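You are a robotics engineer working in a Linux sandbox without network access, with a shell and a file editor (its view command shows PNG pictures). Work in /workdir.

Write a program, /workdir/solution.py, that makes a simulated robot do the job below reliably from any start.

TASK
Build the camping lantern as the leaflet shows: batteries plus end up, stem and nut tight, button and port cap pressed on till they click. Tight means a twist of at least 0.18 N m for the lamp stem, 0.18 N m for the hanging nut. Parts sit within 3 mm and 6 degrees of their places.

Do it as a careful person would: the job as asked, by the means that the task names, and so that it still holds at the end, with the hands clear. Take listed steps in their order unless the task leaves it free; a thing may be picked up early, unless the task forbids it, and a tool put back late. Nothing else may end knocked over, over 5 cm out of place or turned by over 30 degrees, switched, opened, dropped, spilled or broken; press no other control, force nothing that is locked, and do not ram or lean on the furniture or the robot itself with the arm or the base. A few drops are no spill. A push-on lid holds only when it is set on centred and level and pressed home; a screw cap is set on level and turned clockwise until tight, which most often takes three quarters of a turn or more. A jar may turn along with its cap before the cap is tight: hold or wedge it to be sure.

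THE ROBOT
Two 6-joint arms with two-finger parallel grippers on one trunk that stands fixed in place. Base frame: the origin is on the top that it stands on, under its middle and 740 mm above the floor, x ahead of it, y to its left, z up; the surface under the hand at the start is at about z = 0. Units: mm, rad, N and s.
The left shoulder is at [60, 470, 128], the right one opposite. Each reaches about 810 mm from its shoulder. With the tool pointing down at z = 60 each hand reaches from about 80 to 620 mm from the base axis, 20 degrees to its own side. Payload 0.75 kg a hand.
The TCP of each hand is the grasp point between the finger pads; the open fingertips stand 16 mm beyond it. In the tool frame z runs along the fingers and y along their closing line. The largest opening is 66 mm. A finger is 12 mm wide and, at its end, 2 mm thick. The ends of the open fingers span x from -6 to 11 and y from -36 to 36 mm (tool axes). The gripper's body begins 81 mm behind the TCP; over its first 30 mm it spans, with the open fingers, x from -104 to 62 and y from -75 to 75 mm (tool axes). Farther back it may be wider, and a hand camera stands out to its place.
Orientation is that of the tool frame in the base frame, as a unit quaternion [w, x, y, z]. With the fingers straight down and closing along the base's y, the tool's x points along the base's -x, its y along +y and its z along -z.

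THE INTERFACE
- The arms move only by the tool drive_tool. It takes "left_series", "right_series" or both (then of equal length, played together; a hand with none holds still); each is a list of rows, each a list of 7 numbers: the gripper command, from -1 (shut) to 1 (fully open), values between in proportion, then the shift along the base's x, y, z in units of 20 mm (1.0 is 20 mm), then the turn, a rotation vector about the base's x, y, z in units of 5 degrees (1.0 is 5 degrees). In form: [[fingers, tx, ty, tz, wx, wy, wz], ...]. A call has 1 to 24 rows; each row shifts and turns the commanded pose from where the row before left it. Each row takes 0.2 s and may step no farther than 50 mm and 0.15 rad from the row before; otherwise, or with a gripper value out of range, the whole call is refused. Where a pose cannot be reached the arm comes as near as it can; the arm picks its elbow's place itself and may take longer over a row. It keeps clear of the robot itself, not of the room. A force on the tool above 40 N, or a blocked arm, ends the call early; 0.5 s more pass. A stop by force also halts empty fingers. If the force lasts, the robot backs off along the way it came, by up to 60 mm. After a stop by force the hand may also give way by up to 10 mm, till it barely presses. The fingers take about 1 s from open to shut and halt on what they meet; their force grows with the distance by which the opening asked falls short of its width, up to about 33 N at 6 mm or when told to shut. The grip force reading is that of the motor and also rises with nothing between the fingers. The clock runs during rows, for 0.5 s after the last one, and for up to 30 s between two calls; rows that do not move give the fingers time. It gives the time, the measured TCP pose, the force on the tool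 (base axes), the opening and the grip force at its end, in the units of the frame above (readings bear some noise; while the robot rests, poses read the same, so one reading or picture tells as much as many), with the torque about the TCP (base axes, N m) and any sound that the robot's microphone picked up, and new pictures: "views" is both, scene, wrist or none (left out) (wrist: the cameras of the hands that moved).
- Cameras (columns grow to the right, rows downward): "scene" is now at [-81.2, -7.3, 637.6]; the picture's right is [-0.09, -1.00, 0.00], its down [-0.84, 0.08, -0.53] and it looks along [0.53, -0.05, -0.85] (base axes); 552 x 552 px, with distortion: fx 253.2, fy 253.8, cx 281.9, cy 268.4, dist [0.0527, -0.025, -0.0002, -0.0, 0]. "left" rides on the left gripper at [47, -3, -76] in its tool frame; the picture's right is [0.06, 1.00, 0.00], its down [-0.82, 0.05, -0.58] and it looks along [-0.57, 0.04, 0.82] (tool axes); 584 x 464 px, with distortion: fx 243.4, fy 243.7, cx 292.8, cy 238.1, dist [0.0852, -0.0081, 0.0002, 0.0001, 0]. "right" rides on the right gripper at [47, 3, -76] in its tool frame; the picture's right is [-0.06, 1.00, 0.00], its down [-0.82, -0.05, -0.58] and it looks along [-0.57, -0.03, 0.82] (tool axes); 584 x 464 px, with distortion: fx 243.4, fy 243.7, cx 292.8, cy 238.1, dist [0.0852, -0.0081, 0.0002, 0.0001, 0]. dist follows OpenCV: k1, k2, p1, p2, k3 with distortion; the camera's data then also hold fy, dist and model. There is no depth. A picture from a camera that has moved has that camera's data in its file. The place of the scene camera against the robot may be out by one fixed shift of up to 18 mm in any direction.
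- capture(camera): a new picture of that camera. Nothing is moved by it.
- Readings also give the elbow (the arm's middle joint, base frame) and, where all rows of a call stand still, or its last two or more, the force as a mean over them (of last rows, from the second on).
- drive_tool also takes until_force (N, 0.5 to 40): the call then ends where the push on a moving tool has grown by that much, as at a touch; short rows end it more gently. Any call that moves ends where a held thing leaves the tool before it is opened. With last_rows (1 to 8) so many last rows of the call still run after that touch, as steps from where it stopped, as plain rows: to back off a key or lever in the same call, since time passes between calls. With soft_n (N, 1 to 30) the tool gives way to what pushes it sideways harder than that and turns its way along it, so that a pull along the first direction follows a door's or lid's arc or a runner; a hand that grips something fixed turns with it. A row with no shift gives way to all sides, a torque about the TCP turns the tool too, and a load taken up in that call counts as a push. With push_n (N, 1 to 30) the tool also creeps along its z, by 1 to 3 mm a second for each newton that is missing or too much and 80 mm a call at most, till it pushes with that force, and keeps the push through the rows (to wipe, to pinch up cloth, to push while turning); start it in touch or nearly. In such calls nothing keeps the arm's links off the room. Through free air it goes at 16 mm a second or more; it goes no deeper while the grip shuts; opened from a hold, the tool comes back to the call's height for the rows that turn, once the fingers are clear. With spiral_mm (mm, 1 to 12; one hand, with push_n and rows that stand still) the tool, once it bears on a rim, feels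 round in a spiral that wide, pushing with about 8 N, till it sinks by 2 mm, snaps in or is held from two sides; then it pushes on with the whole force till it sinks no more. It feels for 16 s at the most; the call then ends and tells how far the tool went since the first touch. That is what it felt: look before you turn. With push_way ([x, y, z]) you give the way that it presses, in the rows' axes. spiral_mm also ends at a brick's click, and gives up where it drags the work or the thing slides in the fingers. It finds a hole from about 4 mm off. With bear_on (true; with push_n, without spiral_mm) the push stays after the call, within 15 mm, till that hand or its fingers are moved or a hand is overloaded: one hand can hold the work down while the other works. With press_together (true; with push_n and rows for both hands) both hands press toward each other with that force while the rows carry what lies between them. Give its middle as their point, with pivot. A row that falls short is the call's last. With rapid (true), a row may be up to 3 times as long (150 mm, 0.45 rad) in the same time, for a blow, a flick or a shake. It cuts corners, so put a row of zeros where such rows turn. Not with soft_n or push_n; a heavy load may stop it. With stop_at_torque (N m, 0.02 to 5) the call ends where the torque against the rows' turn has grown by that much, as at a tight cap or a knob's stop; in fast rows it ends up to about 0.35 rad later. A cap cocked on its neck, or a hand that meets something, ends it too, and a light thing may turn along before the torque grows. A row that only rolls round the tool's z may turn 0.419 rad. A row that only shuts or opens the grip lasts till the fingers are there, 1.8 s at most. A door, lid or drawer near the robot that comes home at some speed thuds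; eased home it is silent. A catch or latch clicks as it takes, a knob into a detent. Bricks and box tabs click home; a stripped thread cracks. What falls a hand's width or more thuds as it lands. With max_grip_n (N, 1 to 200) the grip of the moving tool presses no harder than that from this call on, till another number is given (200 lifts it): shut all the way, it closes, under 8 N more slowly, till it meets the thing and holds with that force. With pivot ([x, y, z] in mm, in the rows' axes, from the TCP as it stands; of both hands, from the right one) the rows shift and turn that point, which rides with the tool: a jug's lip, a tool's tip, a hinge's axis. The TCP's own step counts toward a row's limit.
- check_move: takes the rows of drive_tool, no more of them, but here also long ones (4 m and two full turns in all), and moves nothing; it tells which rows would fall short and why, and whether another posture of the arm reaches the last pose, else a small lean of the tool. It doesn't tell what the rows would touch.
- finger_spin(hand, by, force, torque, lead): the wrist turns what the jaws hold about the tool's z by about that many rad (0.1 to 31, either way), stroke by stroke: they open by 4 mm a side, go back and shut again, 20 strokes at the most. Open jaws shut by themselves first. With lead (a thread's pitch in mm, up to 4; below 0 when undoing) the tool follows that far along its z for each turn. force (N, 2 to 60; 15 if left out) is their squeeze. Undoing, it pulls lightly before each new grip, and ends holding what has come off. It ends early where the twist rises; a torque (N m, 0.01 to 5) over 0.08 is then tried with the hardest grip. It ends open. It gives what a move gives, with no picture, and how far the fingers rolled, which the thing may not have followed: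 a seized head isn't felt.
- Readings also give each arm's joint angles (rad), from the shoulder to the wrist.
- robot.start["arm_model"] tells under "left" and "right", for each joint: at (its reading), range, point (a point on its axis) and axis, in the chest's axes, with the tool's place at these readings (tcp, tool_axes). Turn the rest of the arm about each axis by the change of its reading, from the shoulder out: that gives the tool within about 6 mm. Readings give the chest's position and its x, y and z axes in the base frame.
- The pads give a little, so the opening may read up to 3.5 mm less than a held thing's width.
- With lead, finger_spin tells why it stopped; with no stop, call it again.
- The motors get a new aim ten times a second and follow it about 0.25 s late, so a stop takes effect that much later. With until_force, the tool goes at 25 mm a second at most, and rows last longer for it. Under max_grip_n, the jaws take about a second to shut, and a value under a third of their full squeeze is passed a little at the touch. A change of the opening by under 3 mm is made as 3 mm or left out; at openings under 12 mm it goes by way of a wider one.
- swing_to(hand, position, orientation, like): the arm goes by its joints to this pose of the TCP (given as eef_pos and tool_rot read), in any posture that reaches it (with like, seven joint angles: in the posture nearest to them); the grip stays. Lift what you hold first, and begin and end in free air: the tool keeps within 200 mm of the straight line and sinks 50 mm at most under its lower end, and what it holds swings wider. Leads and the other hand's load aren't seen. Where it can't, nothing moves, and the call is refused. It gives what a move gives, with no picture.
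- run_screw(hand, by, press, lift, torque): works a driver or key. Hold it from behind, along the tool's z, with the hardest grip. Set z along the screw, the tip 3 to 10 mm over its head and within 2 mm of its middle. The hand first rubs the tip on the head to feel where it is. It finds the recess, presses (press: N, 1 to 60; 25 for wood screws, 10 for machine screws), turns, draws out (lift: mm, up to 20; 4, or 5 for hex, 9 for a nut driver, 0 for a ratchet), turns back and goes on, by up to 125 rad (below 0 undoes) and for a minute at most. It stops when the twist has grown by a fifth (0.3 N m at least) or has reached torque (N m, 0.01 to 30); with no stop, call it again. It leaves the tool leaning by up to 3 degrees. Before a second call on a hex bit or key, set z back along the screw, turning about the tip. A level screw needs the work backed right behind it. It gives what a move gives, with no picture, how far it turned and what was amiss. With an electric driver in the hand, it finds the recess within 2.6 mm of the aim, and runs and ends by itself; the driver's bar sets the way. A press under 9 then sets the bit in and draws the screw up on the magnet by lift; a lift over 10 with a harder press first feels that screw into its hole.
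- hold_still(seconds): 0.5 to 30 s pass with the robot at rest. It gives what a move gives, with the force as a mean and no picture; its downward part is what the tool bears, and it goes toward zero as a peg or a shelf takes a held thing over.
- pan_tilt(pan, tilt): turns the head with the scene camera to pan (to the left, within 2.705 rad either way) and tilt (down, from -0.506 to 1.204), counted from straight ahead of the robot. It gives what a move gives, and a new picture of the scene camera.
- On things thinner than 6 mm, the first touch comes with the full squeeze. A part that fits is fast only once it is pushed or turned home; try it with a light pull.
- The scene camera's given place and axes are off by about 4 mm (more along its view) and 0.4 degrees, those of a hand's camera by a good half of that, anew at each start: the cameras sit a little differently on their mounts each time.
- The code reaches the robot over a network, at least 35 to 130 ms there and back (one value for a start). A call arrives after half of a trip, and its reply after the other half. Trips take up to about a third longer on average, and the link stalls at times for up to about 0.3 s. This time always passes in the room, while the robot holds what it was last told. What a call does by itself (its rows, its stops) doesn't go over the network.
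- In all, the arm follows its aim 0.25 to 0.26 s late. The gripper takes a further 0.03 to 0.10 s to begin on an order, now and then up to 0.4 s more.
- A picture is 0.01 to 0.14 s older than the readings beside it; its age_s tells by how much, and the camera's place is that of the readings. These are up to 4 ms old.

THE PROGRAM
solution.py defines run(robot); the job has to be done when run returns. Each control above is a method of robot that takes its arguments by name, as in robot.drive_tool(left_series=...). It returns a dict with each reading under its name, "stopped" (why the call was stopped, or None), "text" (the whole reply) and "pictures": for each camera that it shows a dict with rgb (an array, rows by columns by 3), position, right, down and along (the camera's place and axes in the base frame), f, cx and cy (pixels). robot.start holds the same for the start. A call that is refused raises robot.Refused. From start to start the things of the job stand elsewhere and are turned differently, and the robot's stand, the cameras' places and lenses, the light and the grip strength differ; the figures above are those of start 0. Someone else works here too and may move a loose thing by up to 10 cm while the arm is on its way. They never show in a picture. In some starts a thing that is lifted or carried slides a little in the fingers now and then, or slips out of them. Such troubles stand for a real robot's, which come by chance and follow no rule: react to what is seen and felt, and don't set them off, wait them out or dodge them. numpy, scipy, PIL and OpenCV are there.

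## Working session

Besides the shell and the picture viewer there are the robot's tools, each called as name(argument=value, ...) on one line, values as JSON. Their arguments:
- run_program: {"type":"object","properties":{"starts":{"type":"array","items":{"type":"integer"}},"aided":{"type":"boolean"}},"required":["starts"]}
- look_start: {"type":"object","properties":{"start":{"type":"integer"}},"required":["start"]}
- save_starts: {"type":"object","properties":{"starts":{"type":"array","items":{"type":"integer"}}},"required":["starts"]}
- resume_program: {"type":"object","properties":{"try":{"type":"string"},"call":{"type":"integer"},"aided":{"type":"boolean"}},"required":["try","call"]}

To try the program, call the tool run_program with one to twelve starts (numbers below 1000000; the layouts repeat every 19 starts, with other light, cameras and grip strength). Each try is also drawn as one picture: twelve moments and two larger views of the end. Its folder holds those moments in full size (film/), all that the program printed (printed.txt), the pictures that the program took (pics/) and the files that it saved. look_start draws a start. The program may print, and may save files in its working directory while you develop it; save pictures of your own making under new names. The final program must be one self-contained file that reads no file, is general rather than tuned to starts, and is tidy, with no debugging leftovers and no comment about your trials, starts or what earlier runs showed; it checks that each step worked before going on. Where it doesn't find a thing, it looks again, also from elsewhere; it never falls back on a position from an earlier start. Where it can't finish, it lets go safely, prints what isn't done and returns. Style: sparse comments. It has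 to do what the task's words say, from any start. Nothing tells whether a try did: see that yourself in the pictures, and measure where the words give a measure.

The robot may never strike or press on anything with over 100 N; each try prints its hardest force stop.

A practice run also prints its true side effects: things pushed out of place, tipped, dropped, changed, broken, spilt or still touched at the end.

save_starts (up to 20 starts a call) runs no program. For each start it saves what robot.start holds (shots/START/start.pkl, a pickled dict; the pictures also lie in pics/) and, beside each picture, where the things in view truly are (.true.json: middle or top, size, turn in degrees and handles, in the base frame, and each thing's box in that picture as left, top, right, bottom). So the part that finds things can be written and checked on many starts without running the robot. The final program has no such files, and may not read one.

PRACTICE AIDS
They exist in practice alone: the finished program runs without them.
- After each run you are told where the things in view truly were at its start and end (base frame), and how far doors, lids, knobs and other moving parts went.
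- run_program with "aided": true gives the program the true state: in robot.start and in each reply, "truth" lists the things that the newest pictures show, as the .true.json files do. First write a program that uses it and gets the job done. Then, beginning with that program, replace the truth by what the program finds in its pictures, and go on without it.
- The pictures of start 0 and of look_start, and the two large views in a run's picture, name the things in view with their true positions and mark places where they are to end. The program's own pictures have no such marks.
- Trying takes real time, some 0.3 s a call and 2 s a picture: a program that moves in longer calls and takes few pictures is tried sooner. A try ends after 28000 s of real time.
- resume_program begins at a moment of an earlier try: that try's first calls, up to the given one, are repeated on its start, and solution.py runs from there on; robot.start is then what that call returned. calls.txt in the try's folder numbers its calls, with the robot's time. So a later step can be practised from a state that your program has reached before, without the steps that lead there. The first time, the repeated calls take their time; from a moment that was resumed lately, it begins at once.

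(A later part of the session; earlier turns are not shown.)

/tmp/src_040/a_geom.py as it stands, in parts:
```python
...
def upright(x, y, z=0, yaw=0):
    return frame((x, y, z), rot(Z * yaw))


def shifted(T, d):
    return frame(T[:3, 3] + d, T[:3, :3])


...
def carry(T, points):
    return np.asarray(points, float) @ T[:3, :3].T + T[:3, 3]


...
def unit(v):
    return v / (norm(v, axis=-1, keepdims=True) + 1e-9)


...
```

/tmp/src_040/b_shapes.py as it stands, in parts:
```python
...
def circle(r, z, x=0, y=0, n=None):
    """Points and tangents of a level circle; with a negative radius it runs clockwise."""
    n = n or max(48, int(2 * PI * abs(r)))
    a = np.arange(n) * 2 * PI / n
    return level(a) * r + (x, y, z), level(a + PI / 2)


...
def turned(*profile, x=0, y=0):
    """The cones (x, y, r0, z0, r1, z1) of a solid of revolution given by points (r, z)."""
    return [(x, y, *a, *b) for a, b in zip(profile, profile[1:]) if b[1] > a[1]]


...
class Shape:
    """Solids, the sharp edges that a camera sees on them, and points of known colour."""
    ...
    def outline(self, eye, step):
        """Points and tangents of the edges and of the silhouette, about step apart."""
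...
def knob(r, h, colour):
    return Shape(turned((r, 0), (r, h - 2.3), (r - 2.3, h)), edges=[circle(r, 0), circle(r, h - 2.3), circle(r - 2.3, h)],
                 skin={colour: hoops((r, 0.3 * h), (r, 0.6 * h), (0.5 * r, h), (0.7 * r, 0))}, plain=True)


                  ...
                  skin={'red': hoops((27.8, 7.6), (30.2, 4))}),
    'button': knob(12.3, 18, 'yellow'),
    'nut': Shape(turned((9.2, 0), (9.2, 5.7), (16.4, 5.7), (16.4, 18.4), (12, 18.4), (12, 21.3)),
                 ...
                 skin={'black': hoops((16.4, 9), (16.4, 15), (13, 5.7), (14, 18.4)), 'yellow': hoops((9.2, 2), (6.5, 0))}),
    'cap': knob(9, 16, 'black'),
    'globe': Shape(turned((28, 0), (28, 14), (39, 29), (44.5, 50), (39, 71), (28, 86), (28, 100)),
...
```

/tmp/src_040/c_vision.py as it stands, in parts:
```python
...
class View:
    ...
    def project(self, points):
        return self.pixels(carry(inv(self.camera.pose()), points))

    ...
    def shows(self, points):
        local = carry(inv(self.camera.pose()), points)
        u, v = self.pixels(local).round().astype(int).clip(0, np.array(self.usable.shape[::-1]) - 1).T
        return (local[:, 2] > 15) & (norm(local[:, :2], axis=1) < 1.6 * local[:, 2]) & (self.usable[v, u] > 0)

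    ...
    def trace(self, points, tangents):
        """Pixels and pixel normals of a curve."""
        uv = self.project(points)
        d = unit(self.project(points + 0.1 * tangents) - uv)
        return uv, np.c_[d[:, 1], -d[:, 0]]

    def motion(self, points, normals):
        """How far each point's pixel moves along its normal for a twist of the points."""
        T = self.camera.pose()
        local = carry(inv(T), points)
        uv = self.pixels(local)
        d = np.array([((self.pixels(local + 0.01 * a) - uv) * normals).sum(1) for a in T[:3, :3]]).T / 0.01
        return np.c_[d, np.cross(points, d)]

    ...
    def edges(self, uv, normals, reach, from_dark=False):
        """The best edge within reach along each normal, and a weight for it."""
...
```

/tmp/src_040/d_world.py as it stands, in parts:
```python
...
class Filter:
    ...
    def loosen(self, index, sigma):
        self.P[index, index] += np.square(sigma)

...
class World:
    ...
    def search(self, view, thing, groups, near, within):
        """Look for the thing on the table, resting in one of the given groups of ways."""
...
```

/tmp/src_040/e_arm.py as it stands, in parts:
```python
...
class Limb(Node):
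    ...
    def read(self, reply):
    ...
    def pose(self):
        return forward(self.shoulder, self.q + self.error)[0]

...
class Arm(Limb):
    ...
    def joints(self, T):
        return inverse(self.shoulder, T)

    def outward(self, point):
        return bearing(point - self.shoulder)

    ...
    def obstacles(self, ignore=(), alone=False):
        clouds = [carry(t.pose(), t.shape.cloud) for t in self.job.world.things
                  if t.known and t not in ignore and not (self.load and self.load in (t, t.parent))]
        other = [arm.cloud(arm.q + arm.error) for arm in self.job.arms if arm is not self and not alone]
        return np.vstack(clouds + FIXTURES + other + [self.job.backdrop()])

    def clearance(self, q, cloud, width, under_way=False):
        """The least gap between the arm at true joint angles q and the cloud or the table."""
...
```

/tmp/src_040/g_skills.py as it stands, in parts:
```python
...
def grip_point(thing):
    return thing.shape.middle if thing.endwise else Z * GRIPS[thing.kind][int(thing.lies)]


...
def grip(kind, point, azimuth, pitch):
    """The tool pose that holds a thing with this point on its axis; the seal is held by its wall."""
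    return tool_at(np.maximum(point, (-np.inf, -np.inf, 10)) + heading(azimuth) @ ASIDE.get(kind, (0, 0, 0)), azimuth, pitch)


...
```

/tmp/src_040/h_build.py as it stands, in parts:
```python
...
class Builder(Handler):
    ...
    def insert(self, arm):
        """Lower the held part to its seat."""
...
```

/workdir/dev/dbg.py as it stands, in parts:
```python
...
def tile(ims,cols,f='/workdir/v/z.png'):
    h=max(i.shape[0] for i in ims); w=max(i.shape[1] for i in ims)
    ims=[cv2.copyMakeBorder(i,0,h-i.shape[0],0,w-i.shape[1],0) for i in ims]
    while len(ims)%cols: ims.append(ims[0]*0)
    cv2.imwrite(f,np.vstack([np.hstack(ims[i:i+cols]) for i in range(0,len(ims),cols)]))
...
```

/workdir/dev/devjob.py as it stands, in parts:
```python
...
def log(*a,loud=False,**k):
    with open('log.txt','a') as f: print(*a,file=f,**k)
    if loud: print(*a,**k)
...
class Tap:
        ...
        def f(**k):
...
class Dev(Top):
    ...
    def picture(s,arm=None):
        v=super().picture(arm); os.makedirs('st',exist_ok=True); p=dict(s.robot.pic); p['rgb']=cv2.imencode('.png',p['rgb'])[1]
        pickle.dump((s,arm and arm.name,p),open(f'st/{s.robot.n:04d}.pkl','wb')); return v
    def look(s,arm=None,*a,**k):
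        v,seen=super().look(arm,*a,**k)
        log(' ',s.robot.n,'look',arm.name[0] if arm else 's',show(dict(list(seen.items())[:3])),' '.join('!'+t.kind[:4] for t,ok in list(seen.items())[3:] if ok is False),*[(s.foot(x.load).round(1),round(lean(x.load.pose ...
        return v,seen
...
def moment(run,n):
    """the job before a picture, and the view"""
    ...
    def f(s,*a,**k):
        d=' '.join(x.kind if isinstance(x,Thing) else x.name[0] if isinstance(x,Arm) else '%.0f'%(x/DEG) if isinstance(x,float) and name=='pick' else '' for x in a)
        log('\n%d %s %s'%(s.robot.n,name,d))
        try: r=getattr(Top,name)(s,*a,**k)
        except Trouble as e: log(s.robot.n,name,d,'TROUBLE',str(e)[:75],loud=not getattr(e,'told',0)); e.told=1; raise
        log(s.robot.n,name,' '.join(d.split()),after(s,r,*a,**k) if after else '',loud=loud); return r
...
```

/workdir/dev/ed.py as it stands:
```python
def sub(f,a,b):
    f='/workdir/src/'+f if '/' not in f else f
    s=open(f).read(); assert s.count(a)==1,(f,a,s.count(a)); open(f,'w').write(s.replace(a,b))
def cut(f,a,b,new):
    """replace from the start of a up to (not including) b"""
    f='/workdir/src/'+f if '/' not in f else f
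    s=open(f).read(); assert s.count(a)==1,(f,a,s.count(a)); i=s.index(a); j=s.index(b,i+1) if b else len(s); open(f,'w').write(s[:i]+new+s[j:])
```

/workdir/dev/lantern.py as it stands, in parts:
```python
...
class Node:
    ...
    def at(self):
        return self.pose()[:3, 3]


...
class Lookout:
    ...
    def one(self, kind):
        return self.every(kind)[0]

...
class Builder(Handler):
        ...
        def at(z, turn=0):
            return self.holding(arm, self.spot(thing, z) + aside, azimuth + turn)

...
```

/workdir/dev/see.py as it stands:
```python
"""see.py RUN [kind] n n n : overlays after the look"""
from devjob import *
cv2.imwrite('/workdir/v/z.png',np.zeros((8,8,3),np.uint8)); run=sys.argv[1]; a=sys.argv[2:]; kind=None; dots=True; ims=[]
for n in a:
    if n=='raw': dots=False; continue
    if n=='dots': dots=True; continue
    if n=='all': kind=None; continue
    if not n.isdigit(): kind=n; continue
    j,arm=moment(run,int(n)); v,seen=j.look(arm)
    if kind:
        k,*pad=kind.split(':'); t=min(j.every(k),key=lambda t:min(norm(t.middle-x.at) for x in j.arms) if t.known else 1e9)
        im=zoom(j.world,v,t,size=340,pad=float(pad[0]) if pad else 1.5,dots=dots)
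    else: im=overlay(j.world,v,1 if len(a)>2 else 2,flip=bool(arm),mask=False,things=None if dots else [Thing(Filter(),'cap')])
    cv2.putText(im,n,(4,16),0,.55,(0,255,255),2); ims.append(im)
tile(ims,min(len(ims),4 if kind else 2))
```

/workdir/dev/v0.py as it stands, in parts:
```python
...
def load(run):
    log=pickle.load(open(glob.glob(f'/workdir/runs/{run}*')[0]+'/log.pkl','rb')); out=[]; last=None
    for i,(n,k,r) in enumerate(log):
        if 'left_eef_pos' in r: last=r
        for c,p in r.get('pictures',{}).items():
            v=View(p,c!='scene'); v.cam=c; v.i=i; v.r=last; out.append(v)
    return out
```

View /workdir/v/z.png

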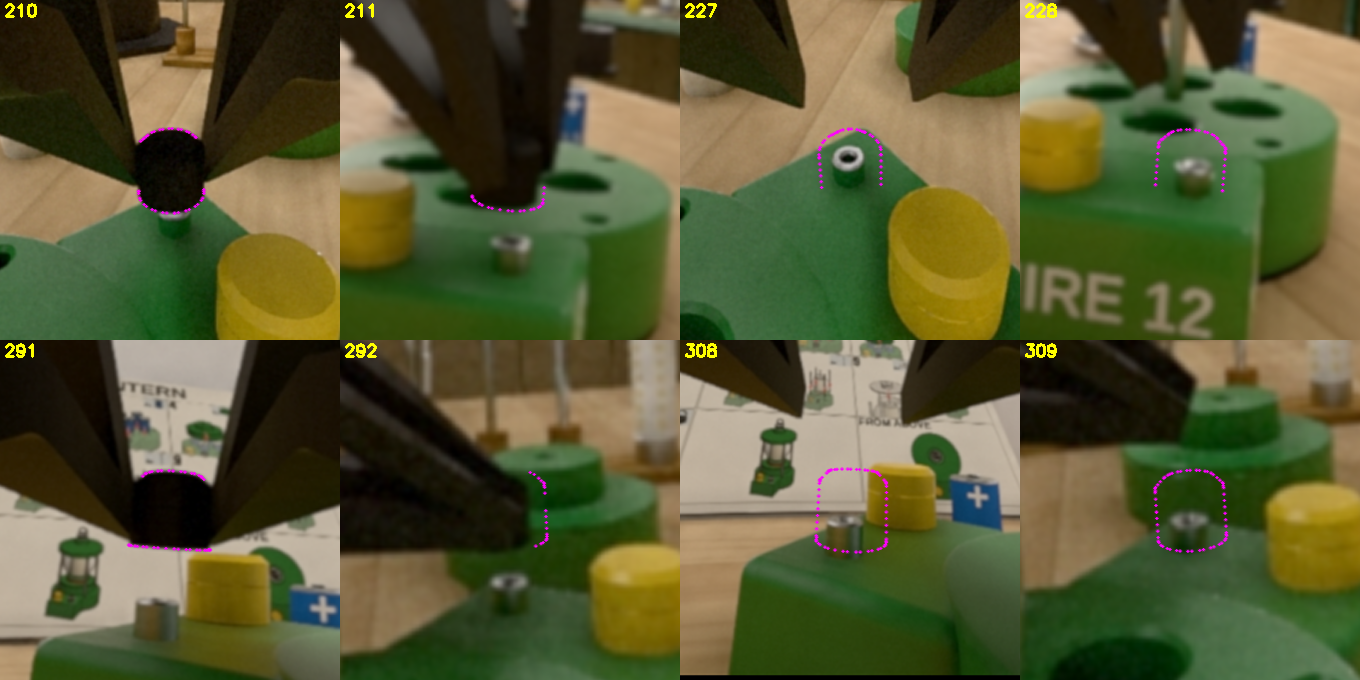

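```bash
cd /workdir/dev; cat mv.py; cat > /tmp/c.py <<'E'
import sys,glob,re
# knob insertions: pitch, spiral results
for d in sorted(glob.glob('/workdir/runs/'+sys.argv[1])):
    try: t=open(d+'/log.txt').read()
    except: continue
    out=[]
    for kind in sys.argv[2:]:
        for m in re.finditer(r'(\d+) pick (\w) %s (-?\d+) (-?\d+) w([\d.]+)(.*?)(%s (True|False) (\[.*?\]) ([\d.]+)|TROUBLE|\d+ survey)'%(kind,kind),t,re.S):
            if not m[8]: continue
            sp=re.findall(r'first touch: (\[.*?\])',m[6])
            out.append('%s@%s%s%s %s z%s%s'%(kind[:3],m[1],m[2],m[4],' '.join(sp).replace(', ',','),m[9].strip('[] ').split()[-1],'' if m[8]=='True' else ' UNSEEN'))
    print(d.split('/')[-1].replace('_start',':'),*out,sep=' | ')
E
python /tmp/c.py '0[34][06789]*' button cap | tail -62
```

```text
"""mv.py RUN a b : the moves"""
from dbg import *
def moves(run):
    f=open(glob.glob(f'/workdir/runs/{run}/moves.pkl')[0],'rb'); out=[]
    while 1:
        try: out.append(pickle.load(f))
        except EOFError: return out
if __name__=='__main__':
  for n,name,k,r in moves(sys.argv[1]):
    if int(sys.argv[2])<=n<=int(sys.argv[3]):
        for h in ('left','right'):
            if h+'_series' in k or k.get('hand')==h:
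                rows=np.array(k.get(h+'_series',[[0]*7]))
                print(n,name[:6],h[0],'t%.0f'%r['t'],len(rows),'j%.2f'%rows[-1,0],(rows[:,1:4].sum(0)*20).round(1),{a:b for a,b in k.items() if 'series' not in a and a!='hand'} or '',r[h+'_eef_pos'],'w',r[h+'_width'],'g',r[h+'_finger_force'],'F',r[h+'_ft_force'],*(['T',r[h+'_torque']] if len(sys.argv)>4 else []),(r['stopped'] or '')[:60],r.get('heard') or '')
036:0
036:12
036:13
036:18
036:2
036:4
036:7
036:8
037:0
037:13
037:18
037:2
037:3
037:5
037:6
037:7
038:100
038:101
038:102
038:103
038:19 | but@64r-10  z42.7 | cap@116r0  z43.5
038:22 | but@129r0  z42.7 | but@244r0  z39.8 | cap@298r0  z42.9
038:24 | but@91r0  z43. | cap@143r0  z43.3
038:27 | but@44r0  z43.4
038:28 | but@64r0  z42.8 | cap@123r0  z43.
038:31 | but@57l-10  z43. | cap@109r0  z43.4
038:32 | but@100r0  z44.3 UNSEEN | cap@222r10  z44.5 UNSEEN
038:36 | cap@176r0  z42.9
039:104 | but@132r-30 [-1.5,2.7,-4.0] [1.6,-2.6,-8.0] z40.9 UNSEEN | cap@277r-10  z42.8
039:105 | but@66l0 [1.1,1.0,-0.4] z40.3
039:106 | but@50r10  z43.3 | cap@104r0  z43.4
039:107
039:21 | but@101l10  z43.5 | cap@151r-20  z43.4
039:25 | but@61l20  z42.3 | cap@113r0  z43.4
039:26 | but@94r0  z43.3 | cap@146r0  z43.6
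039:29 | but@59l0  z42.4 | cap@114r-20  z43.
039:30 | but@41l10  z43.2 | cap@120r0  z43.3
039:33 | but@69r0  z42.5 | cap@121r10  z42.7
039:34 | but@122r0  z42.9 | cap@184r0  z42.6
039:46 | but@43r0  z43.2 | cap@146r0  z43.8
040:108 | but@162r10  z42.6 | cap@215r20  z42.7
040:109 | but@96r0  z40.5 | cap@172r0  z42.5
040:110 | but@122r20  z42.1 | cap@171r20 [1.2,-1.1,-0.5] z42.9
040:111 | but@97l-20  z41.4 | cap@151r0 [0.2,0.7,-7.7] z42.6
040:23 | but@63r0  z40.8 | cap@116r0  z42.8
040:37 | but@65r30  z42. | cap@128l20 [2.7,2.9,-1.2] z43.1
040:40 | but@97l0  z42.8 | cap@151r-20  z43.
040:45 | but@129r0 [0.4,0.1,-1.3] z41.7 | cap@186r0  z43.2
040:48 | but@104l0  z42.4 | cap@155r30  z42.9
040:53 | but@152r20 [0.8,2.0,-3.6] z40.6 | cap@202r30 [-1.7,0.7,-7.5] z38.8 UNSEEN | cap@281l-20  z43.5 UNSEEN
040:55 | but@133r0  z42.7 | cap@183r-20  z41.4
040:65 | but@64r0  z43.1 | cap@170r55  z43.1
```

```bash
cd /workdir/dev; grep -n "'button'\|'cap'" -A1 /tmp/src_039/b_shapes.py | head -20; cat dbg.py
```

```text
113:PINS = {'button': (-18.5, -84.6), 'cap': (18.5, -84.6)}
114-SOCKETS = [(-56 - 42.7 * i, 0) for i in range(4)]
--
167:    'button': cylinder(12.5, 15.5, 'yellow'),
168-    'nut': Shape(turned((9.2, 0), (9.2, 5.7), (16.4, 5.7), (16.4, 18.4), (12, 18.4), (12, 21.3)),
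--
171:    'cap': cylinder(9, 13.5, 'black'),
172-    'globe': Shape(turned((28, 0), (28, 14), (39, 29), (44.5, 50), (39, 71), (28, 86), (28, 100)),
import sys,glob,pickle,json
from lantern import *
np.set_printoptions(suppress=True,linewidth=220,precision=2,legacy='1.25')
def loadlog(run): return pickle.load(open(glob.glob(f'/workdir/runs/{run}*')[0]+'/log.pkl','rb'))
def overlay(world,view,z=2,things=None,flip=True,mask=True):
    im=np.clip(view.rgb[...,::-1],0,255).astype(np.uint8).copy()
    if mask: im[view.usable==0]=(im[view.usable==0]*.7+(50,0,0)).astype(np.uint8)
    im=cv2.resize(im,None,fx=z,fy=z,interpolation=cv2.INTER_CUBIC)
    for t in (things or world.things):
        if t.known:
            p,_=world.outline(view,t,t.pose())
            for u in view.project(carry(t.pose(),p)): cv2.circle(im,tuple(np.round(((u+.5)*z-.5)*8).astype(int)),6,(255,0,255),-1,cv2.LINE_AA,3)
    return np.ascontiguousarray(im[::-1,::-1]) if flip else im
def tile(ims,cols,f='/workdir/v/z.png'):
    h=max(i.shape[0] for i in ims); w=max(i.shape[1] for i in ims)
    ims=[cv2.copyMakeBorder(i,0,h-i.shape[0],0,w-i.shape[1],0) for i in ims]
    while len(ims)%cols: ims.append(ims[0]*0)
    cv2.imwrite(f,np.vstack([np.hstack(ims[i:i+cols]) for i in range(0,len(ims),cols)]))
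def zoom(world,view,t,size=440,pad=1.15,dots=True):
    uv=view.project(carry(t.pose(),t.shape.cloud)); c=(uv.max(0)+uv.min(0))/2; h=(uv.max(0)-uv.min(0)).max()/2*pad+3; z=size/2/h
    s=1 if view.camera.parent is None else -1
    M=np.array([[s*z,0,size/2-s*z*c[0]],[0,s*z,size/2-s*z*c[1]]])
    im=cv2.warpAffine((255*(np.clip(view.rgb[...,::-1],0,255)/255)**.8).astype(np.uint8),M,(size,size),flags=cv2.INTER_CUBIC)
    if dots:
        p,_=world.outline(view,t,t.pose())
        for u in view.project(carry(t.pose(),p))@M[:,:2].T+M[:,2]: cv2.circle(im,tuple(np.round(u*8).astype(int)),8,(255,0,255),-1,cv2.LINE_AA,3)
    return im
def plot(panels,f='/workdir/v/z.png',w=1200,h=190):
    out=[]; cols=[(200,0,0),(0,0,220),(0,150,0),(0,0,0),(200,0,200),(0,160,200)]
    for ys in panels:
        im=np.full((h,w,3),255,np.uint8); lo=min(np.min(y) for y in ys); hi=max(np.max(y) for y in ys)+1e-6; n=max(len(y) for y in ys)
        st=10**np.floor(np.log10((hi-lo)/1.5)); 
        for g in np.arange(np.ceil(lo/st),hi/st)*st:
            v=int(h-8-(g-lo)/(hi-lo)*(h-16)); cv2.line(im,(40,v),(w,v),(225,225,225)); cv2.putText(im,'%g'%round(g,3),(0,v+3),0,.35,(0,0,0))
        for y,c in zip(ys,cols):
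            p=np.c_[45+np.arange(len(y))*(w-50)/n,h-8-(np.array(y)-lo)/(hi-lo)*(h-16)].astype(np.int32); cv2.polylines(im,[p],False,c,1,cv2.LINE_AA)
            for q in p: cv2.circle(im,tuple(map(int,q)),2,c,-1)
        im[-1]=0; out.append(im)
    cv2.imwrite(f,np.vstack(out))
def scatter(sets,lim,size=400):
    im=np.full((size,size,3),255,np.uint8); cols=[(200,0,0),(0,0,220),(0,150,0)]
    for g in np.arange(-4,4.1,.25):
        u=int(size/2+g/lim*size/2); c=(0,0,0) if g==0 else (190,)*3 if g%1==0 else (232,)*3; cv2.line(im,(u,0),(u,size),c); cv2.line(im,(0,u),(size,u),c)
    cv2.line(im,(0,size),(size,0),(150,)*3)
    for (x,y),c in zip(sets,cols):
        for a,b in zip(x,y): cv2.circle(im,(int(size/2+a/lim*size/2),int(size/2-b/lim*size/2)),2,c,-1)
    return im
```

```bash
cd /workdir/dev; cat > /tmp/p.py <<'E'
import sys; sys.path.insert(0,'/workdir/dev')
from devjob import *
import re
def pinzoom(j,v,kind,size=230,R=22):
    c3=carry(j.base.pose(),(*PINS[kind],54)); c=v.project(c3[None])[0]; h=R*v.f[0]/norm(c3-v.camera.at); z=size/2/h; s=-1
    M=np.array([[s*z,0,size/2-s*z*c[0]],[0,s*z,size/2-s*z*c[1]]])
    im=cv2.warpAffine((255*(np.clip(v.rgb[...,::-1],0,255)/255)**.6).astype(np.uint8),M,(size,size),flags=cv2.INTER_CUBIC)
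    t=j.one(kind); p,_=j.world.outline(v,t,t.pose())
    pts=np.vstack([carry(t.pose(),p)[::2],carry(j.base.pose(),circle(4.4,48,*PINS[kind],n=12)[0])])
    for u in v.project(pts)@M[:,:2].T+M[:,2]: cv2.circle(im,tuple(np.round(u*8).astype(int)),8,(255,0,255),-1,cv2.LINE_AA,3)
    return im
if __name__=='__main__':
  ims=[]
  for a in sys.argv[1:]:
    run,kind=a.split(':'); t=open(f'/workdir/runs/040_start{run}/log.txt').read()
    m=re.search(r'\d+ pick (\w) %s -?\d+ -?\d+ w(.*?)release'%kind,t,re.S); ns=re.findall(r'(\d+) look',m[2])[2:4]
    for n in ns:
        j,arm=moment(f'040_start{run}',int(n)); v,seen=j.look(arm,j.base); im=pinzoom(j,v,kind); cv2.putText(im,run+':'+n,(4,16),0,.5,(0,255,255),1); ims.append(im)
  tile(ims,6)
E
python /tmp/p.py 53:button 53:cap 37:cap 110:cap 111:cap 45:button 23:cap 48:cap 40:cap 55:cap 23:button 109:button
```

```text
(no output)
```

View /workdir/v/z.png

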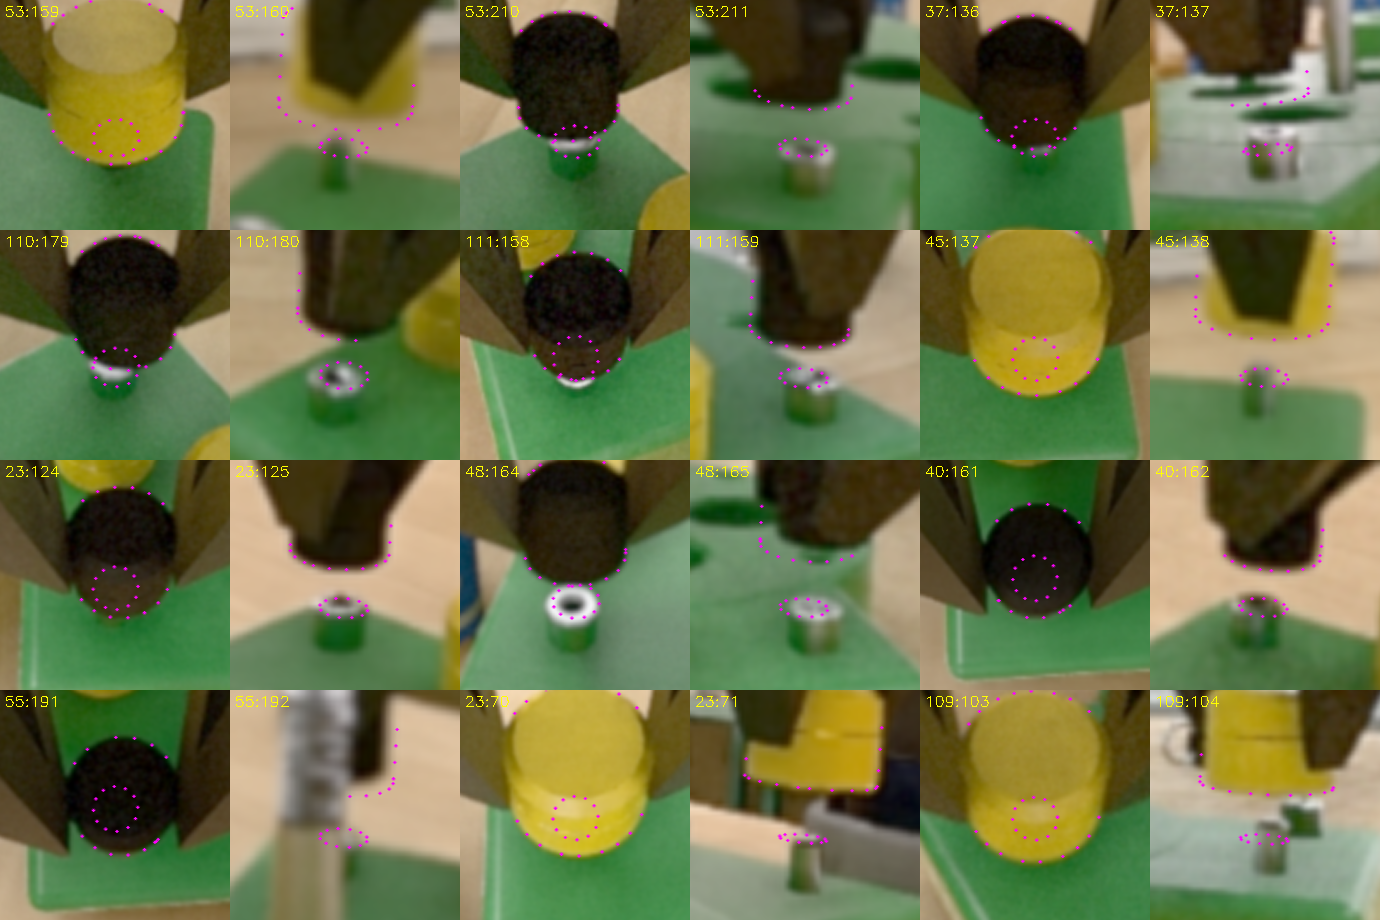

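```bash
cd /workdir; python - <<'E'
import glob,json
seen={}
for f in glob.glob('shots/*/pics/*.true.json')+glob.glob('shots/*/*.true.json'):
    d=json.load(open(f)); 
    for t in (d if isinstance(d,list) else d.get('things',[])):
        seen.setdefault(t.get('name'),t)
for k,v in seen.items(): print(k,{a:b for a,b in v.items() if a not in('name','box')})
E
cd dev; python see.py 040_start53 raw button:1.5 211 228 292 308 309 cap:1.8 242 245 274 277 250 281
```

```text
lantern base {'centre': [371.0, -70.0, 50.0], 'size': [128.0, 168.0, 100.0], 'yaw': -94.0, 'tilt': 0, 'foot_top_z': [0.0, 100.0]}
large battery {'centre': [205.0, -56.0, 25.0], 'size': [26.0, 26.0, 50.0], 'yaw': -61.0, 'tilt': 0, 'foot_top_z': [0.0, 51.0]}
guard rod {'centre': [250.0, 272.0, 88.0], 'size': [6.0, 6.0, 160.0], 'yaw': -93.0, 'tilt': 0, 'foot_top_z': [8.0, 168.0]}
battery cover {'centre': [387.0, 123.0, 23.0], 'size': [96.0, 96.0, 46.0], 'yaw': -80.0, 'tilt': 0, 'foot_top_z': [0.0, 46.0]}
diffuser tube {'centre': [486.0, 77.0, 37.0], 'size': [36.0, 36.0, 74.0], 'yaw': -136.0, 'tilt': 0, 'foot_top_z': [0.0, 74.0]}
globe seal {'centre': [222.0, -167.0, 4.0], 'size': [60.0, 60.0, 8.0], 'yaw': -97.0, 'tilt': 0, 'foot_top_z': [0.0, 8.0]}
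lantern globe {'centre': [403.0, -266.0, 50.0], 'size': [87.0, 87.0, 100.0], 'yaw': 154.0, 'tilt': 0, 'foot_top_z': [0.0, 100.0]}
reflector disc {'centre': [192.0, -359.0, 12.0], 'size': [90.0, 90.0, 24.0], 'yaw': 95.0, 'tilt': 0, 'foot_top_z': [0.0, 24.0]}
lantern hood {'centre': [492.0, -513.0, 20.0], 'size': [128.0, 128.0, 40.0], 'yaw': 85.0, 'tilt': 0, 'foot_top_z': [0.0, 40.0]}
lamp stem {'centre': [434.0, 263.0, 76.0], 'size': [26.0, 26.0, 137.0], 'yaw': -93.0, 'tilt': 0, 'foot_top_z': [8.0, 145.0]}
```

View /workdir/v/z.png

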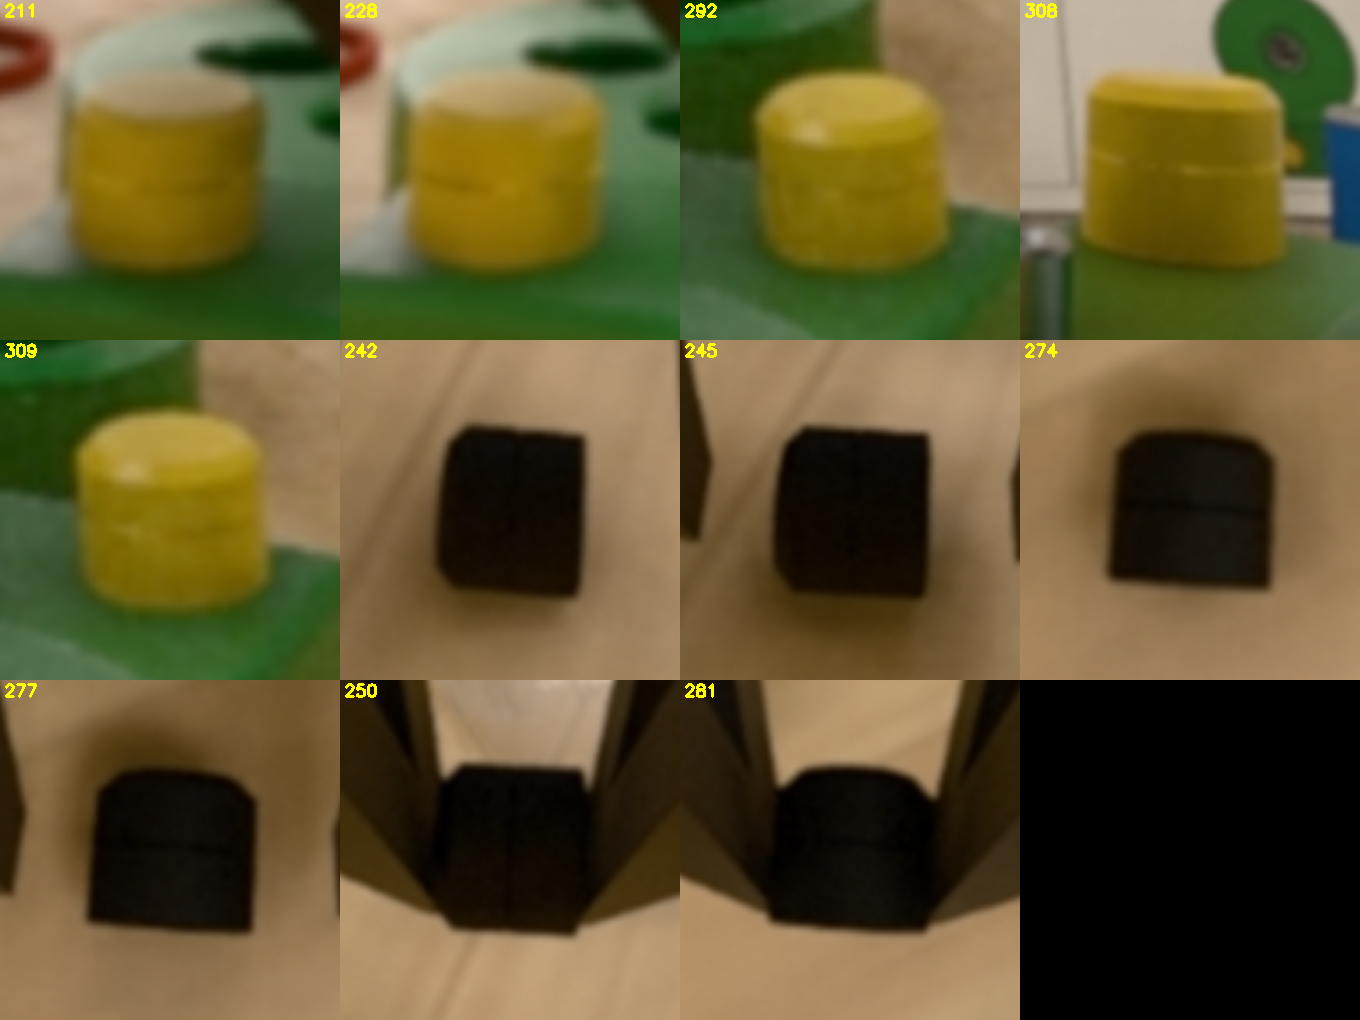

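```bash
cd /workdir/dev; cat > /tmp/cal.py <<'E'
import sys; sys.path.insert(0,'/workdir/dev')
from devjob import *
import re
from scipy.optimize import least_squares
kind=sys.argv[1]; col={'button':'yellow','cap':'black'}[kind]
data=[]
for d in sorted(glob.glob('/workdir/runs/040_*')+glob.glob('/workdir/runs/039_start[234]*')):
    run=d.split('/')[-1]; t=open(d+'/log.txt').read()
    m=re.search(r'\d+ install battery(.*?)\d+ install rod',t,re.S)
    if not m: continue
    ns=[int(n) for n in re.findall(r'(\d+) look [lr] base',m[1])]; k=0
    for n in ns[::1][:36]:
        j,arm=moment(run,n); th=j.one(kind); th.found=False
        c=carry(j.base.pose(),(*PINS[kind],50))
        if norm(arm.camera.at-c)>175: continue
        v=j.picture(arm)
        if not v.shows(c[None])[0]: continue
        j.world.state.loosen(j.base.index,np.array([1,1,1,.01,.01,.01]))
        if (j.world.fit(v,j.base) or 0)<.7: continue
        v.colour=None; v.slope=None; v.haze=None; v.rgb=None
        data.append((j,v,th,run,n)); k+=1
        if k>=5: break
print(len(data),'views')
def shape(p):
    r,h,c,d=p; return Shape(turned((r,0),(r,h-d),(r-c,h)),edges=[circle(r,0),circle(r,h-d),circle(r-c,h)],plain=True)
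p=np.array([12.3,18,2.3,2.3] if kind=='button' else [9,16,2.3,2.3]); off=np.tile([0,0,41.5],(len(data),1))
for it in range(7):
    sh=shape(p); rows=[]; rhs=[]; ws=[]
    for i,(j,v,th,run,n) in enumerate(data):
        th.shape=sh; T=j.base.pose()@upright(*(np.r_[PINS[kind],0]+off[i]))
        l,t=j.world.outline(v,th,T)
        if len(l)<20: continue
        uv,nr=v.trace(carry(T,l),t@T[:3,:3].T); tg,w=v.edges(uv,nr,4 if it<2 else 2); miss=((tg-uv)*nr).sum(1)
        D=v.motion(carry(T,l),nr)[:,:3]@T[:3,:3]; out=unit(l*(1,1,0)); r,h,c,d=p
        f=np.clip((l[:,2]-(h-d))/d,0,1); g=np.clip(l[:,2]/(h-d),0,1); Dr=(D*out).sum(1)
        J=np.zeros((len(l),4+3*len(data))); J[:,0]=Dr; J[:,1]=D[:,2]*g; J[:,2]=-Dr*f; J[:,3]=-D[:,2]*g*(1-f); J[:,4+3*i:7+3*i]=D
        rows.append(J); rhs.append(miss); ws.append(w/(1+(miss/(1 if it<2 else .5))**2))
    J=np.vstack(rows); m=np.concatenate(rhs); w=np.concatenate(ws)
    pr=np.r_[.01,.01,.1,.1,np.full(3*len(data),1/.4**2)]; x0=np.r_[0,0,0,0,(off-np.r_[0,0,np.median(off[:,2])]).ravel()]
    s=np.linalg.solve((J.T*w)@J+np.diag(pr),(J.T*w)@m-pr*x0); p=p+s[:4]; off=off+s[4:].reshape(-1,3)
    print(p.round(2),np.median(off,0).round(2),off.std(0).round(2),np.median(abs(m)).round(2))
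E
(python /tmp/cal.py button > /tmp/o1 & python /tmp/cal.py cap > /tmp/o2; wait); cat /tmp/o1 /tmp/o2
```

```text
84 views
[12.01 17.64  1.8   1.82] [ 0.36 -0.3  41.67] [0.33 0.1  0.24] 1.04
[12.01 17.57  1.8   1.88] [ 0.39 -0.33 41.81] [0.39 0.13 0.29] 0.24
[12.01 17.53  1.78  1.88] [ 0.39 -0.3  41.92] [0.37 0.14 0.31] 0.16
[12.01 17.49  1.77  1.88] [ 0.39 -0.28 42.  ] [0.36 0.16 0.32] 0.15
[12.01 17.47  1.77  1.9 ] [ 0.39 -0.27 42.07] [0.36 0.17 0.33] 0.15
[12.01 17.45  1.77  1.9 ] [ 0.39 -0.26 42.12] [0.35 0.19 0.34] 0.14
[12.01 17.44  1.77  1.91] [ 0.39 -0.24 42.16] [0.35 0.2  0.34] 0.14
84 views
[ 8.91 15.62  2.03  1.93] [ 0.71 -0.29 41.68] [0.23 0.3  0.25] 2.13
[ 8.85 15.47  1.85  1.77] [ 1.1 -0.3 41.9] [0.3  0.37 0.36] 0.81
[ 8.85 15.4   1.79  1.74] [ 1.15 -0.22 42.06] [0.3  0.38 0.4 ] 0.26
[ 8.86 15.32  1.74  1.73] [ 1.16 -0.17 42.18] [0.29 0.39 0.42] 0.19
[ 8.86 15.25  1.71  1.73] [ 1.16 -0.14 42.28] [0.29 0.39 0.43] 0.16
[ 8.87 15.2   1.68  1.73] [ 1.16 -0.11 42.37] [0.29 0.4  0.45] 0.15
[ 8.87 15.16  1.65  1.73] [ 1.15 -0.09 42.43] [0.28 0.41 0.45] 0.15
```

```bash
cd /workdir/dev; python - <<'E'
import glob,re,numpy as np,collections
D=collections.defaultdict(list)
for d in glob.glob('/workdir/runs/040*')+glob.glob('/workdir/runs/039*')+glob.glob('/workdir/runs/038*'):
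    c=collections.Counter()
    for m in re.finditer(r'(\w+) (True|False) \[(.*?)\] ([\d.]+)',open(d+'/log.txt').read()):
        k=m[1]+(str(c[m[1]]%4) if m[1] in('battery','rod') else ''); c[m[1]]+=1
        if m[2]=='True': D[k].append([*map(float,m[3].split()),float(m[4])])
for k,v in D.items(): print(k,len(v),np.median(v,0).round(1),np.std(v,0).round(1))
E
```

```text
button 31 [ 0.8 -0.2 42.7  0.5] [0.8 0.5 1.  0.4]
cap 28 [ 1.1 -0.2 43.   0.6] [0.4 0.3 0.5 0.3]
battery0 26 [ 0.2  0.  11.5  0.6] [0.4 0.2 0.5 0.6]
battery1 25 [ 0.   0.1 11.2  0.5] [0.2 0.2 0.7 0.2]
battery2 25 [ 0.   0.1 11.5  0.4] [0.2 0.2 0.3 0.2]
battery3 25 [ 0.   0.1 11.4  0.6] [0.2 0.2 0.4 0.3]
cover 25 [ 0.4  0.2 41.9  0.3] [0.6 0.4 0.2 0.1]
stem 50 [ 0.   0.  90.7  0.2] [0.3 0.2 3.2 0.4]
seal 23 [-0.1 -0.1 85.8  1.4] [0.7 0.6 0.9 0.8]
diffuser 25 [ 0.2 -0.1 88.1  0.8] [0.4 0.5 0.3 0.5]
rod0 16 [ 0.2  0.2 18.9  0.2] [0.3 0.3 1.  0.7]
rod1 16 [ 0.   0.2 19.1  0.2] [0.4 0.3 0.9 0.8]
rod2 15 [-0.2  0.1 19.3  0.4] [0.3 0.4 1.3 0.5]
rod3 15 [ 0.1 -0.1 19.3  0.3] [0.2 0.3 1.1 0.7]
reflector 14 [-1.000e-01 -2.000e-01  1.714e+02  6.000e-01] [0.7 0.4 1.7 0.3]
hood 14 [2.000e-01 1.000e-01 1.719e+02 3.000e-01] [0.4 0.3 0.4 0.3]
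nut 24 [0.000e+00 1.000e-01 2.176e+02 3.000e-01] [0.7 0.4 2.7 0.6]
```

```bash
cd /workdir/dev; python - <<'E'
from ed import *
sub('b_shapes.py',"{'button': (-18.5, -84.6), 'cap': (18.5, -84.6)}","{'button': (-17.9, -84.85), 'cap': (19.65, -84.8)}")
sub('b_shapes.py',"turned((r, 0), (r, h - 2.3), (r - 2.3, h)), edges=[circle(r, 0), circle(r, h - 2.3), circle(r - 2.3, h)]","turned((r, 0), (r, h - 1.8), (r - 1.8, h)), edges=[circle(r, 0), circle(r, h - 1.8), circle(r - 1.8, h)]")
sub('b_shapes.py',"knob(12.3, 18,","knob(12, 17.6,")
sub('b_shapes.py',"knob(9, 16,","knob(8.9, 15.4,")
E
cd ..; python build.py; cd dev; python - <<'E'
from devjob import *
for n in (10,300,600,660,700,800,1000,1200,1283):
    j,arm=moment('040_start37',n); print(n,[(k,j.one(k).at.round(),j.one(k).found) for k in ('nut','globe','hood','leaflet')])
E
python see.py 040_start37 10 1283
```

```text
1909 lines
10 [('nut', array([ 656., -186.,   16.]), True), ('globe', array([ 247., -417.,    0.]), True), ('hood', array([ 520., -385.,   -0.]), True), ('leaflet', array([521.,  90.,  -0.]), True)]
300 [('nut', array([ 652., -173.,   16.]), True), ('globe', array([ 241., -402.,    0.]), True), ('hood', array([ 515., -371.,   -0.]), True), ('leaflet', array([518., 105.,  -0.]), True)]
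600 [('nut', array([ 652., -173.,   16.]), True), ('globe', array([ 241., -402.,    0.]), True), ('hood', array([ 515., -371.,   -0.]), True), ('leaflet', array([519., 101.,  -0.]), True)]
660 [('nut', array([ 651., -173.,   16.]), True), ('globe', array([ 241., -402.,    0.]), True), ('hood', array([ 515., -371.,   -0.]), True), ('leaflet', array([519., 103.,  -0.]), True)]
700 [('nut', array([ 651., -173.,   16.]), True), ('globe', array([237.,  48., 232.]), True), ('hood', array([ 515., -371.,   -0.]), True), ('leaflet', array([519., 104.,  -0.]), True)]
800 [('nut', array([ 651., -173.,   16.]), True), ('globe', array([235.,  47.,  78.]), True), ('hood', array([ 515., -371.,   -0.]), True), ('leaflet', array([519., 104.,  -0.]), True)]
1000 [('nut', array([ 651., -173.,   16.]), True), ('globe', array([235.,  48.,  78.]), True), ('hood', array([ 515., -371.,   -0.]), True), ('leaflet', array([519., 105.,  -0.]), True)]
1200 [('nut', array([ 651., -173.,   16.]), True), ('globe', array([237.,  47.,  78.]), True), ('hood', array([ 514., -371.,   -0.]), True), ('leaflet', array([519., 104.,  -0.]), True)]
1283 [('nut', array([ 651., -173.,   16.]), False), ('globe', array([237.,  47.,  78.]), True), ('hood', array([238.,  48., 172.]), True), ('leaflet', array([518., 104.,  -0.]), True)]
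```

View /workdir/v/z.png

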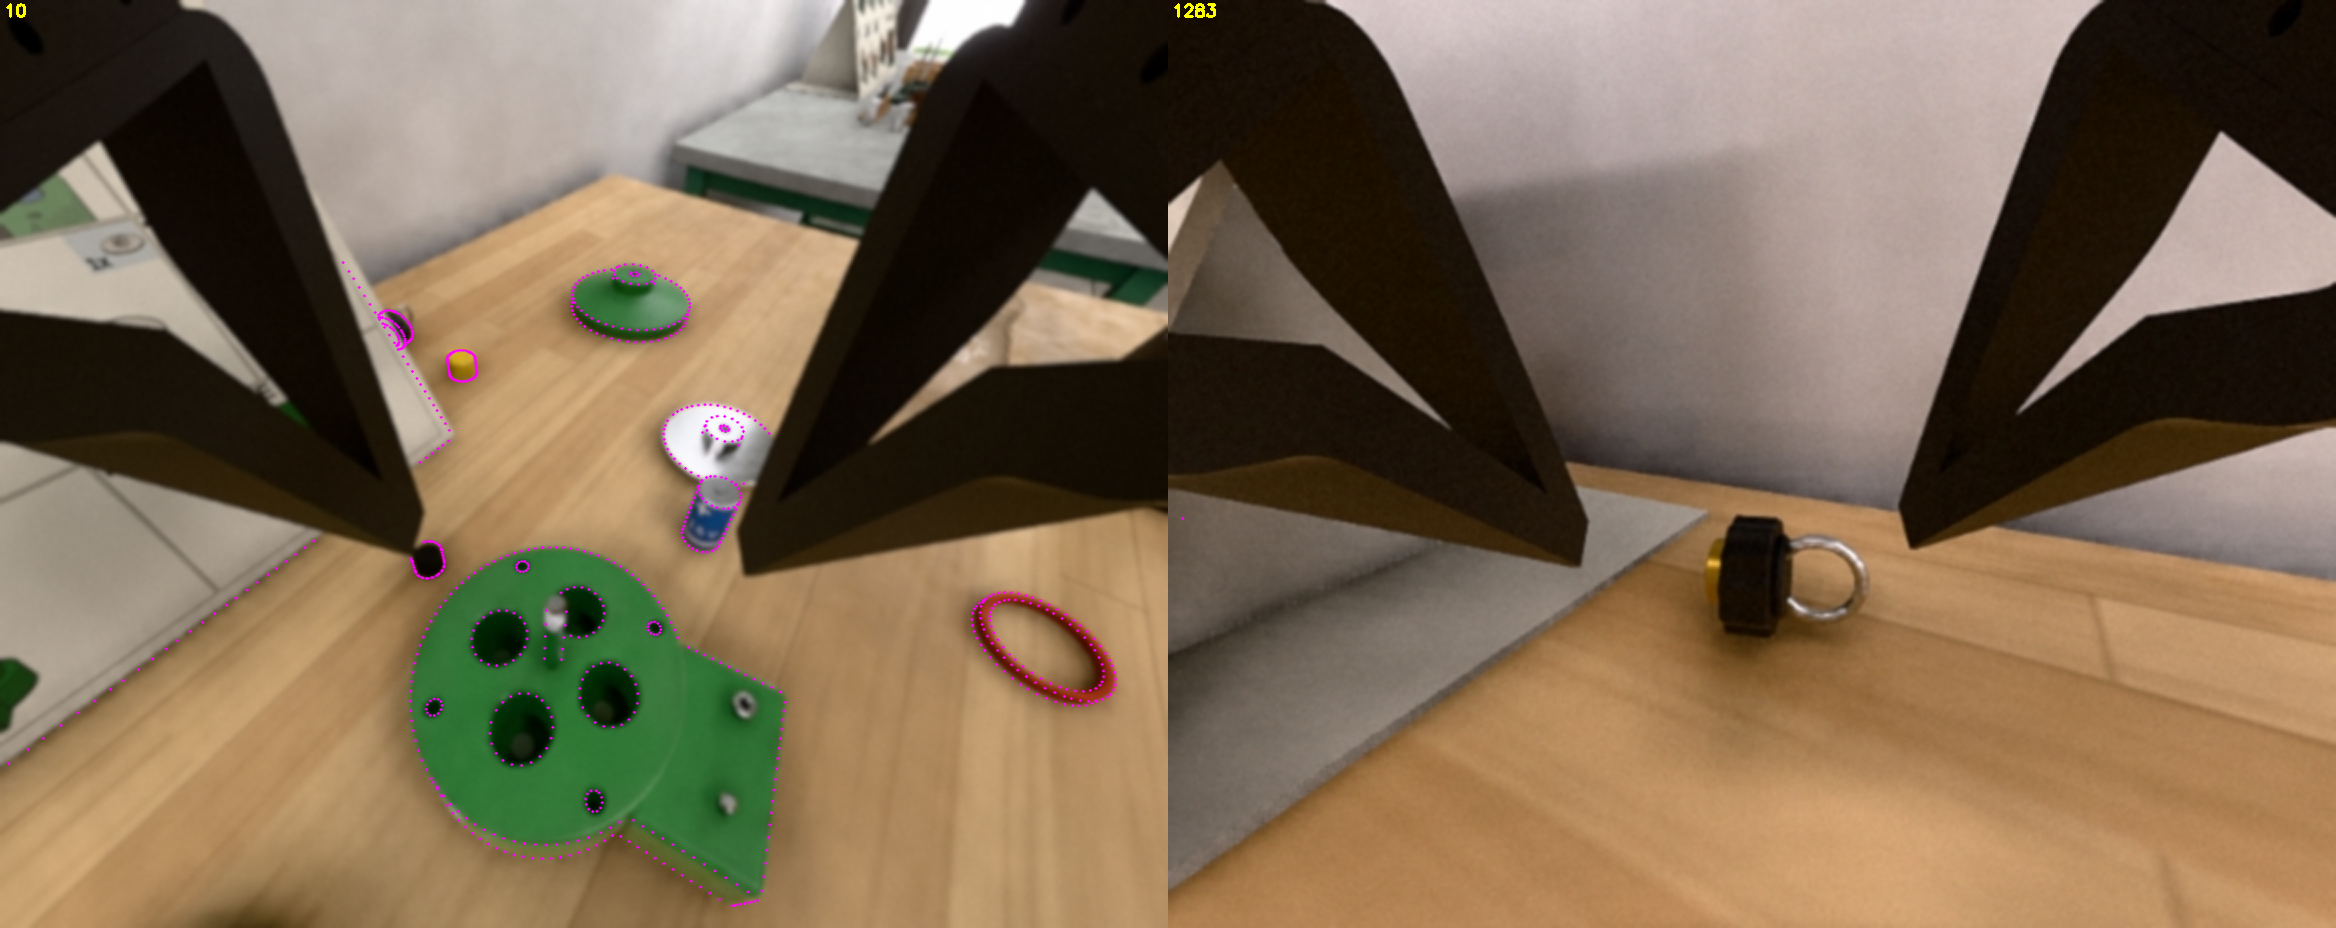

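```bash
cd /workdir/dev; grep -h "nut" ../runs/03[5-7]_start18/log.txt | grep -v look | head; python - <<'E'
from devjob import *
j,arm=moment('040_start37',1286); t=j.one('nut'); t.found=True; print(t.middle,t.yaw/DEG,j.one('leaflet').pose().round(2))
arm=j.arms[1]; cloud=arm.obstacles([t],alone=True); print(arm.outward(t.at)/DEG)
for a in (0,-20,20,-40,40,180,160,200,140,220,90,-90):
    o=[]
    for p in range(-40,81,10):
        T=grip('nut',carry(t.pose(),grip_point(t)),t.yaw+a*DEG,p*DEG); qs=[arm.joints(shifted(T,Z*h)) for h in (0,76)]
        o.append('%3.0f'%arm.clearance(qs[0],cloud,49)+' *'[qs[1] is None] if qs[0] is not None else '  . ')
    print('%4d'%a,*o)
E
```

```text
[ 647.68 -160.71   16.4 ] -74.46647052202732 [[  0.82  -0.     0.57 518.43]
 [  0.     1.     0.   104.12]
 [ -0.57   0.     0.82  -0.  ]
 [  0.     0.     0.     1.  ]]
28.652456309417147
   0   .    .    .    .    .    .    .    .    .    .    .    .    . 
 -20   .    .    .    .    .    .    .    .    .    .    .    .    . 
  20   .    .    .    .    .    .    .    .    .    .    .    .    . 
 -40   6   32*   .    .    .    .    .    .    .    .    .    .    . 
  40   .    .    .    .    .    .    .    .    .    .    .    .    . 
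 180   .    .    .    .    .    .    .    .    .    .    .    .    . 
 160   .    .    .    .    .    .    .    .    .   16*  -0  -17    . 
 200   .    .    .    .    .    .    .    .    .    .    .    .    . 
 140   .    .    .    .    .    .    .    2*  20   17   -0  -17  -33 
 220   .    .    .    .    .    .    .    .    .    .    .    .    . 
  90   .    .    .    .    .    .    0*   0    2    7   -0  -17    . 
 -90   0    0    0*   .    .    .    .    .    .    .    .    .    . 
```

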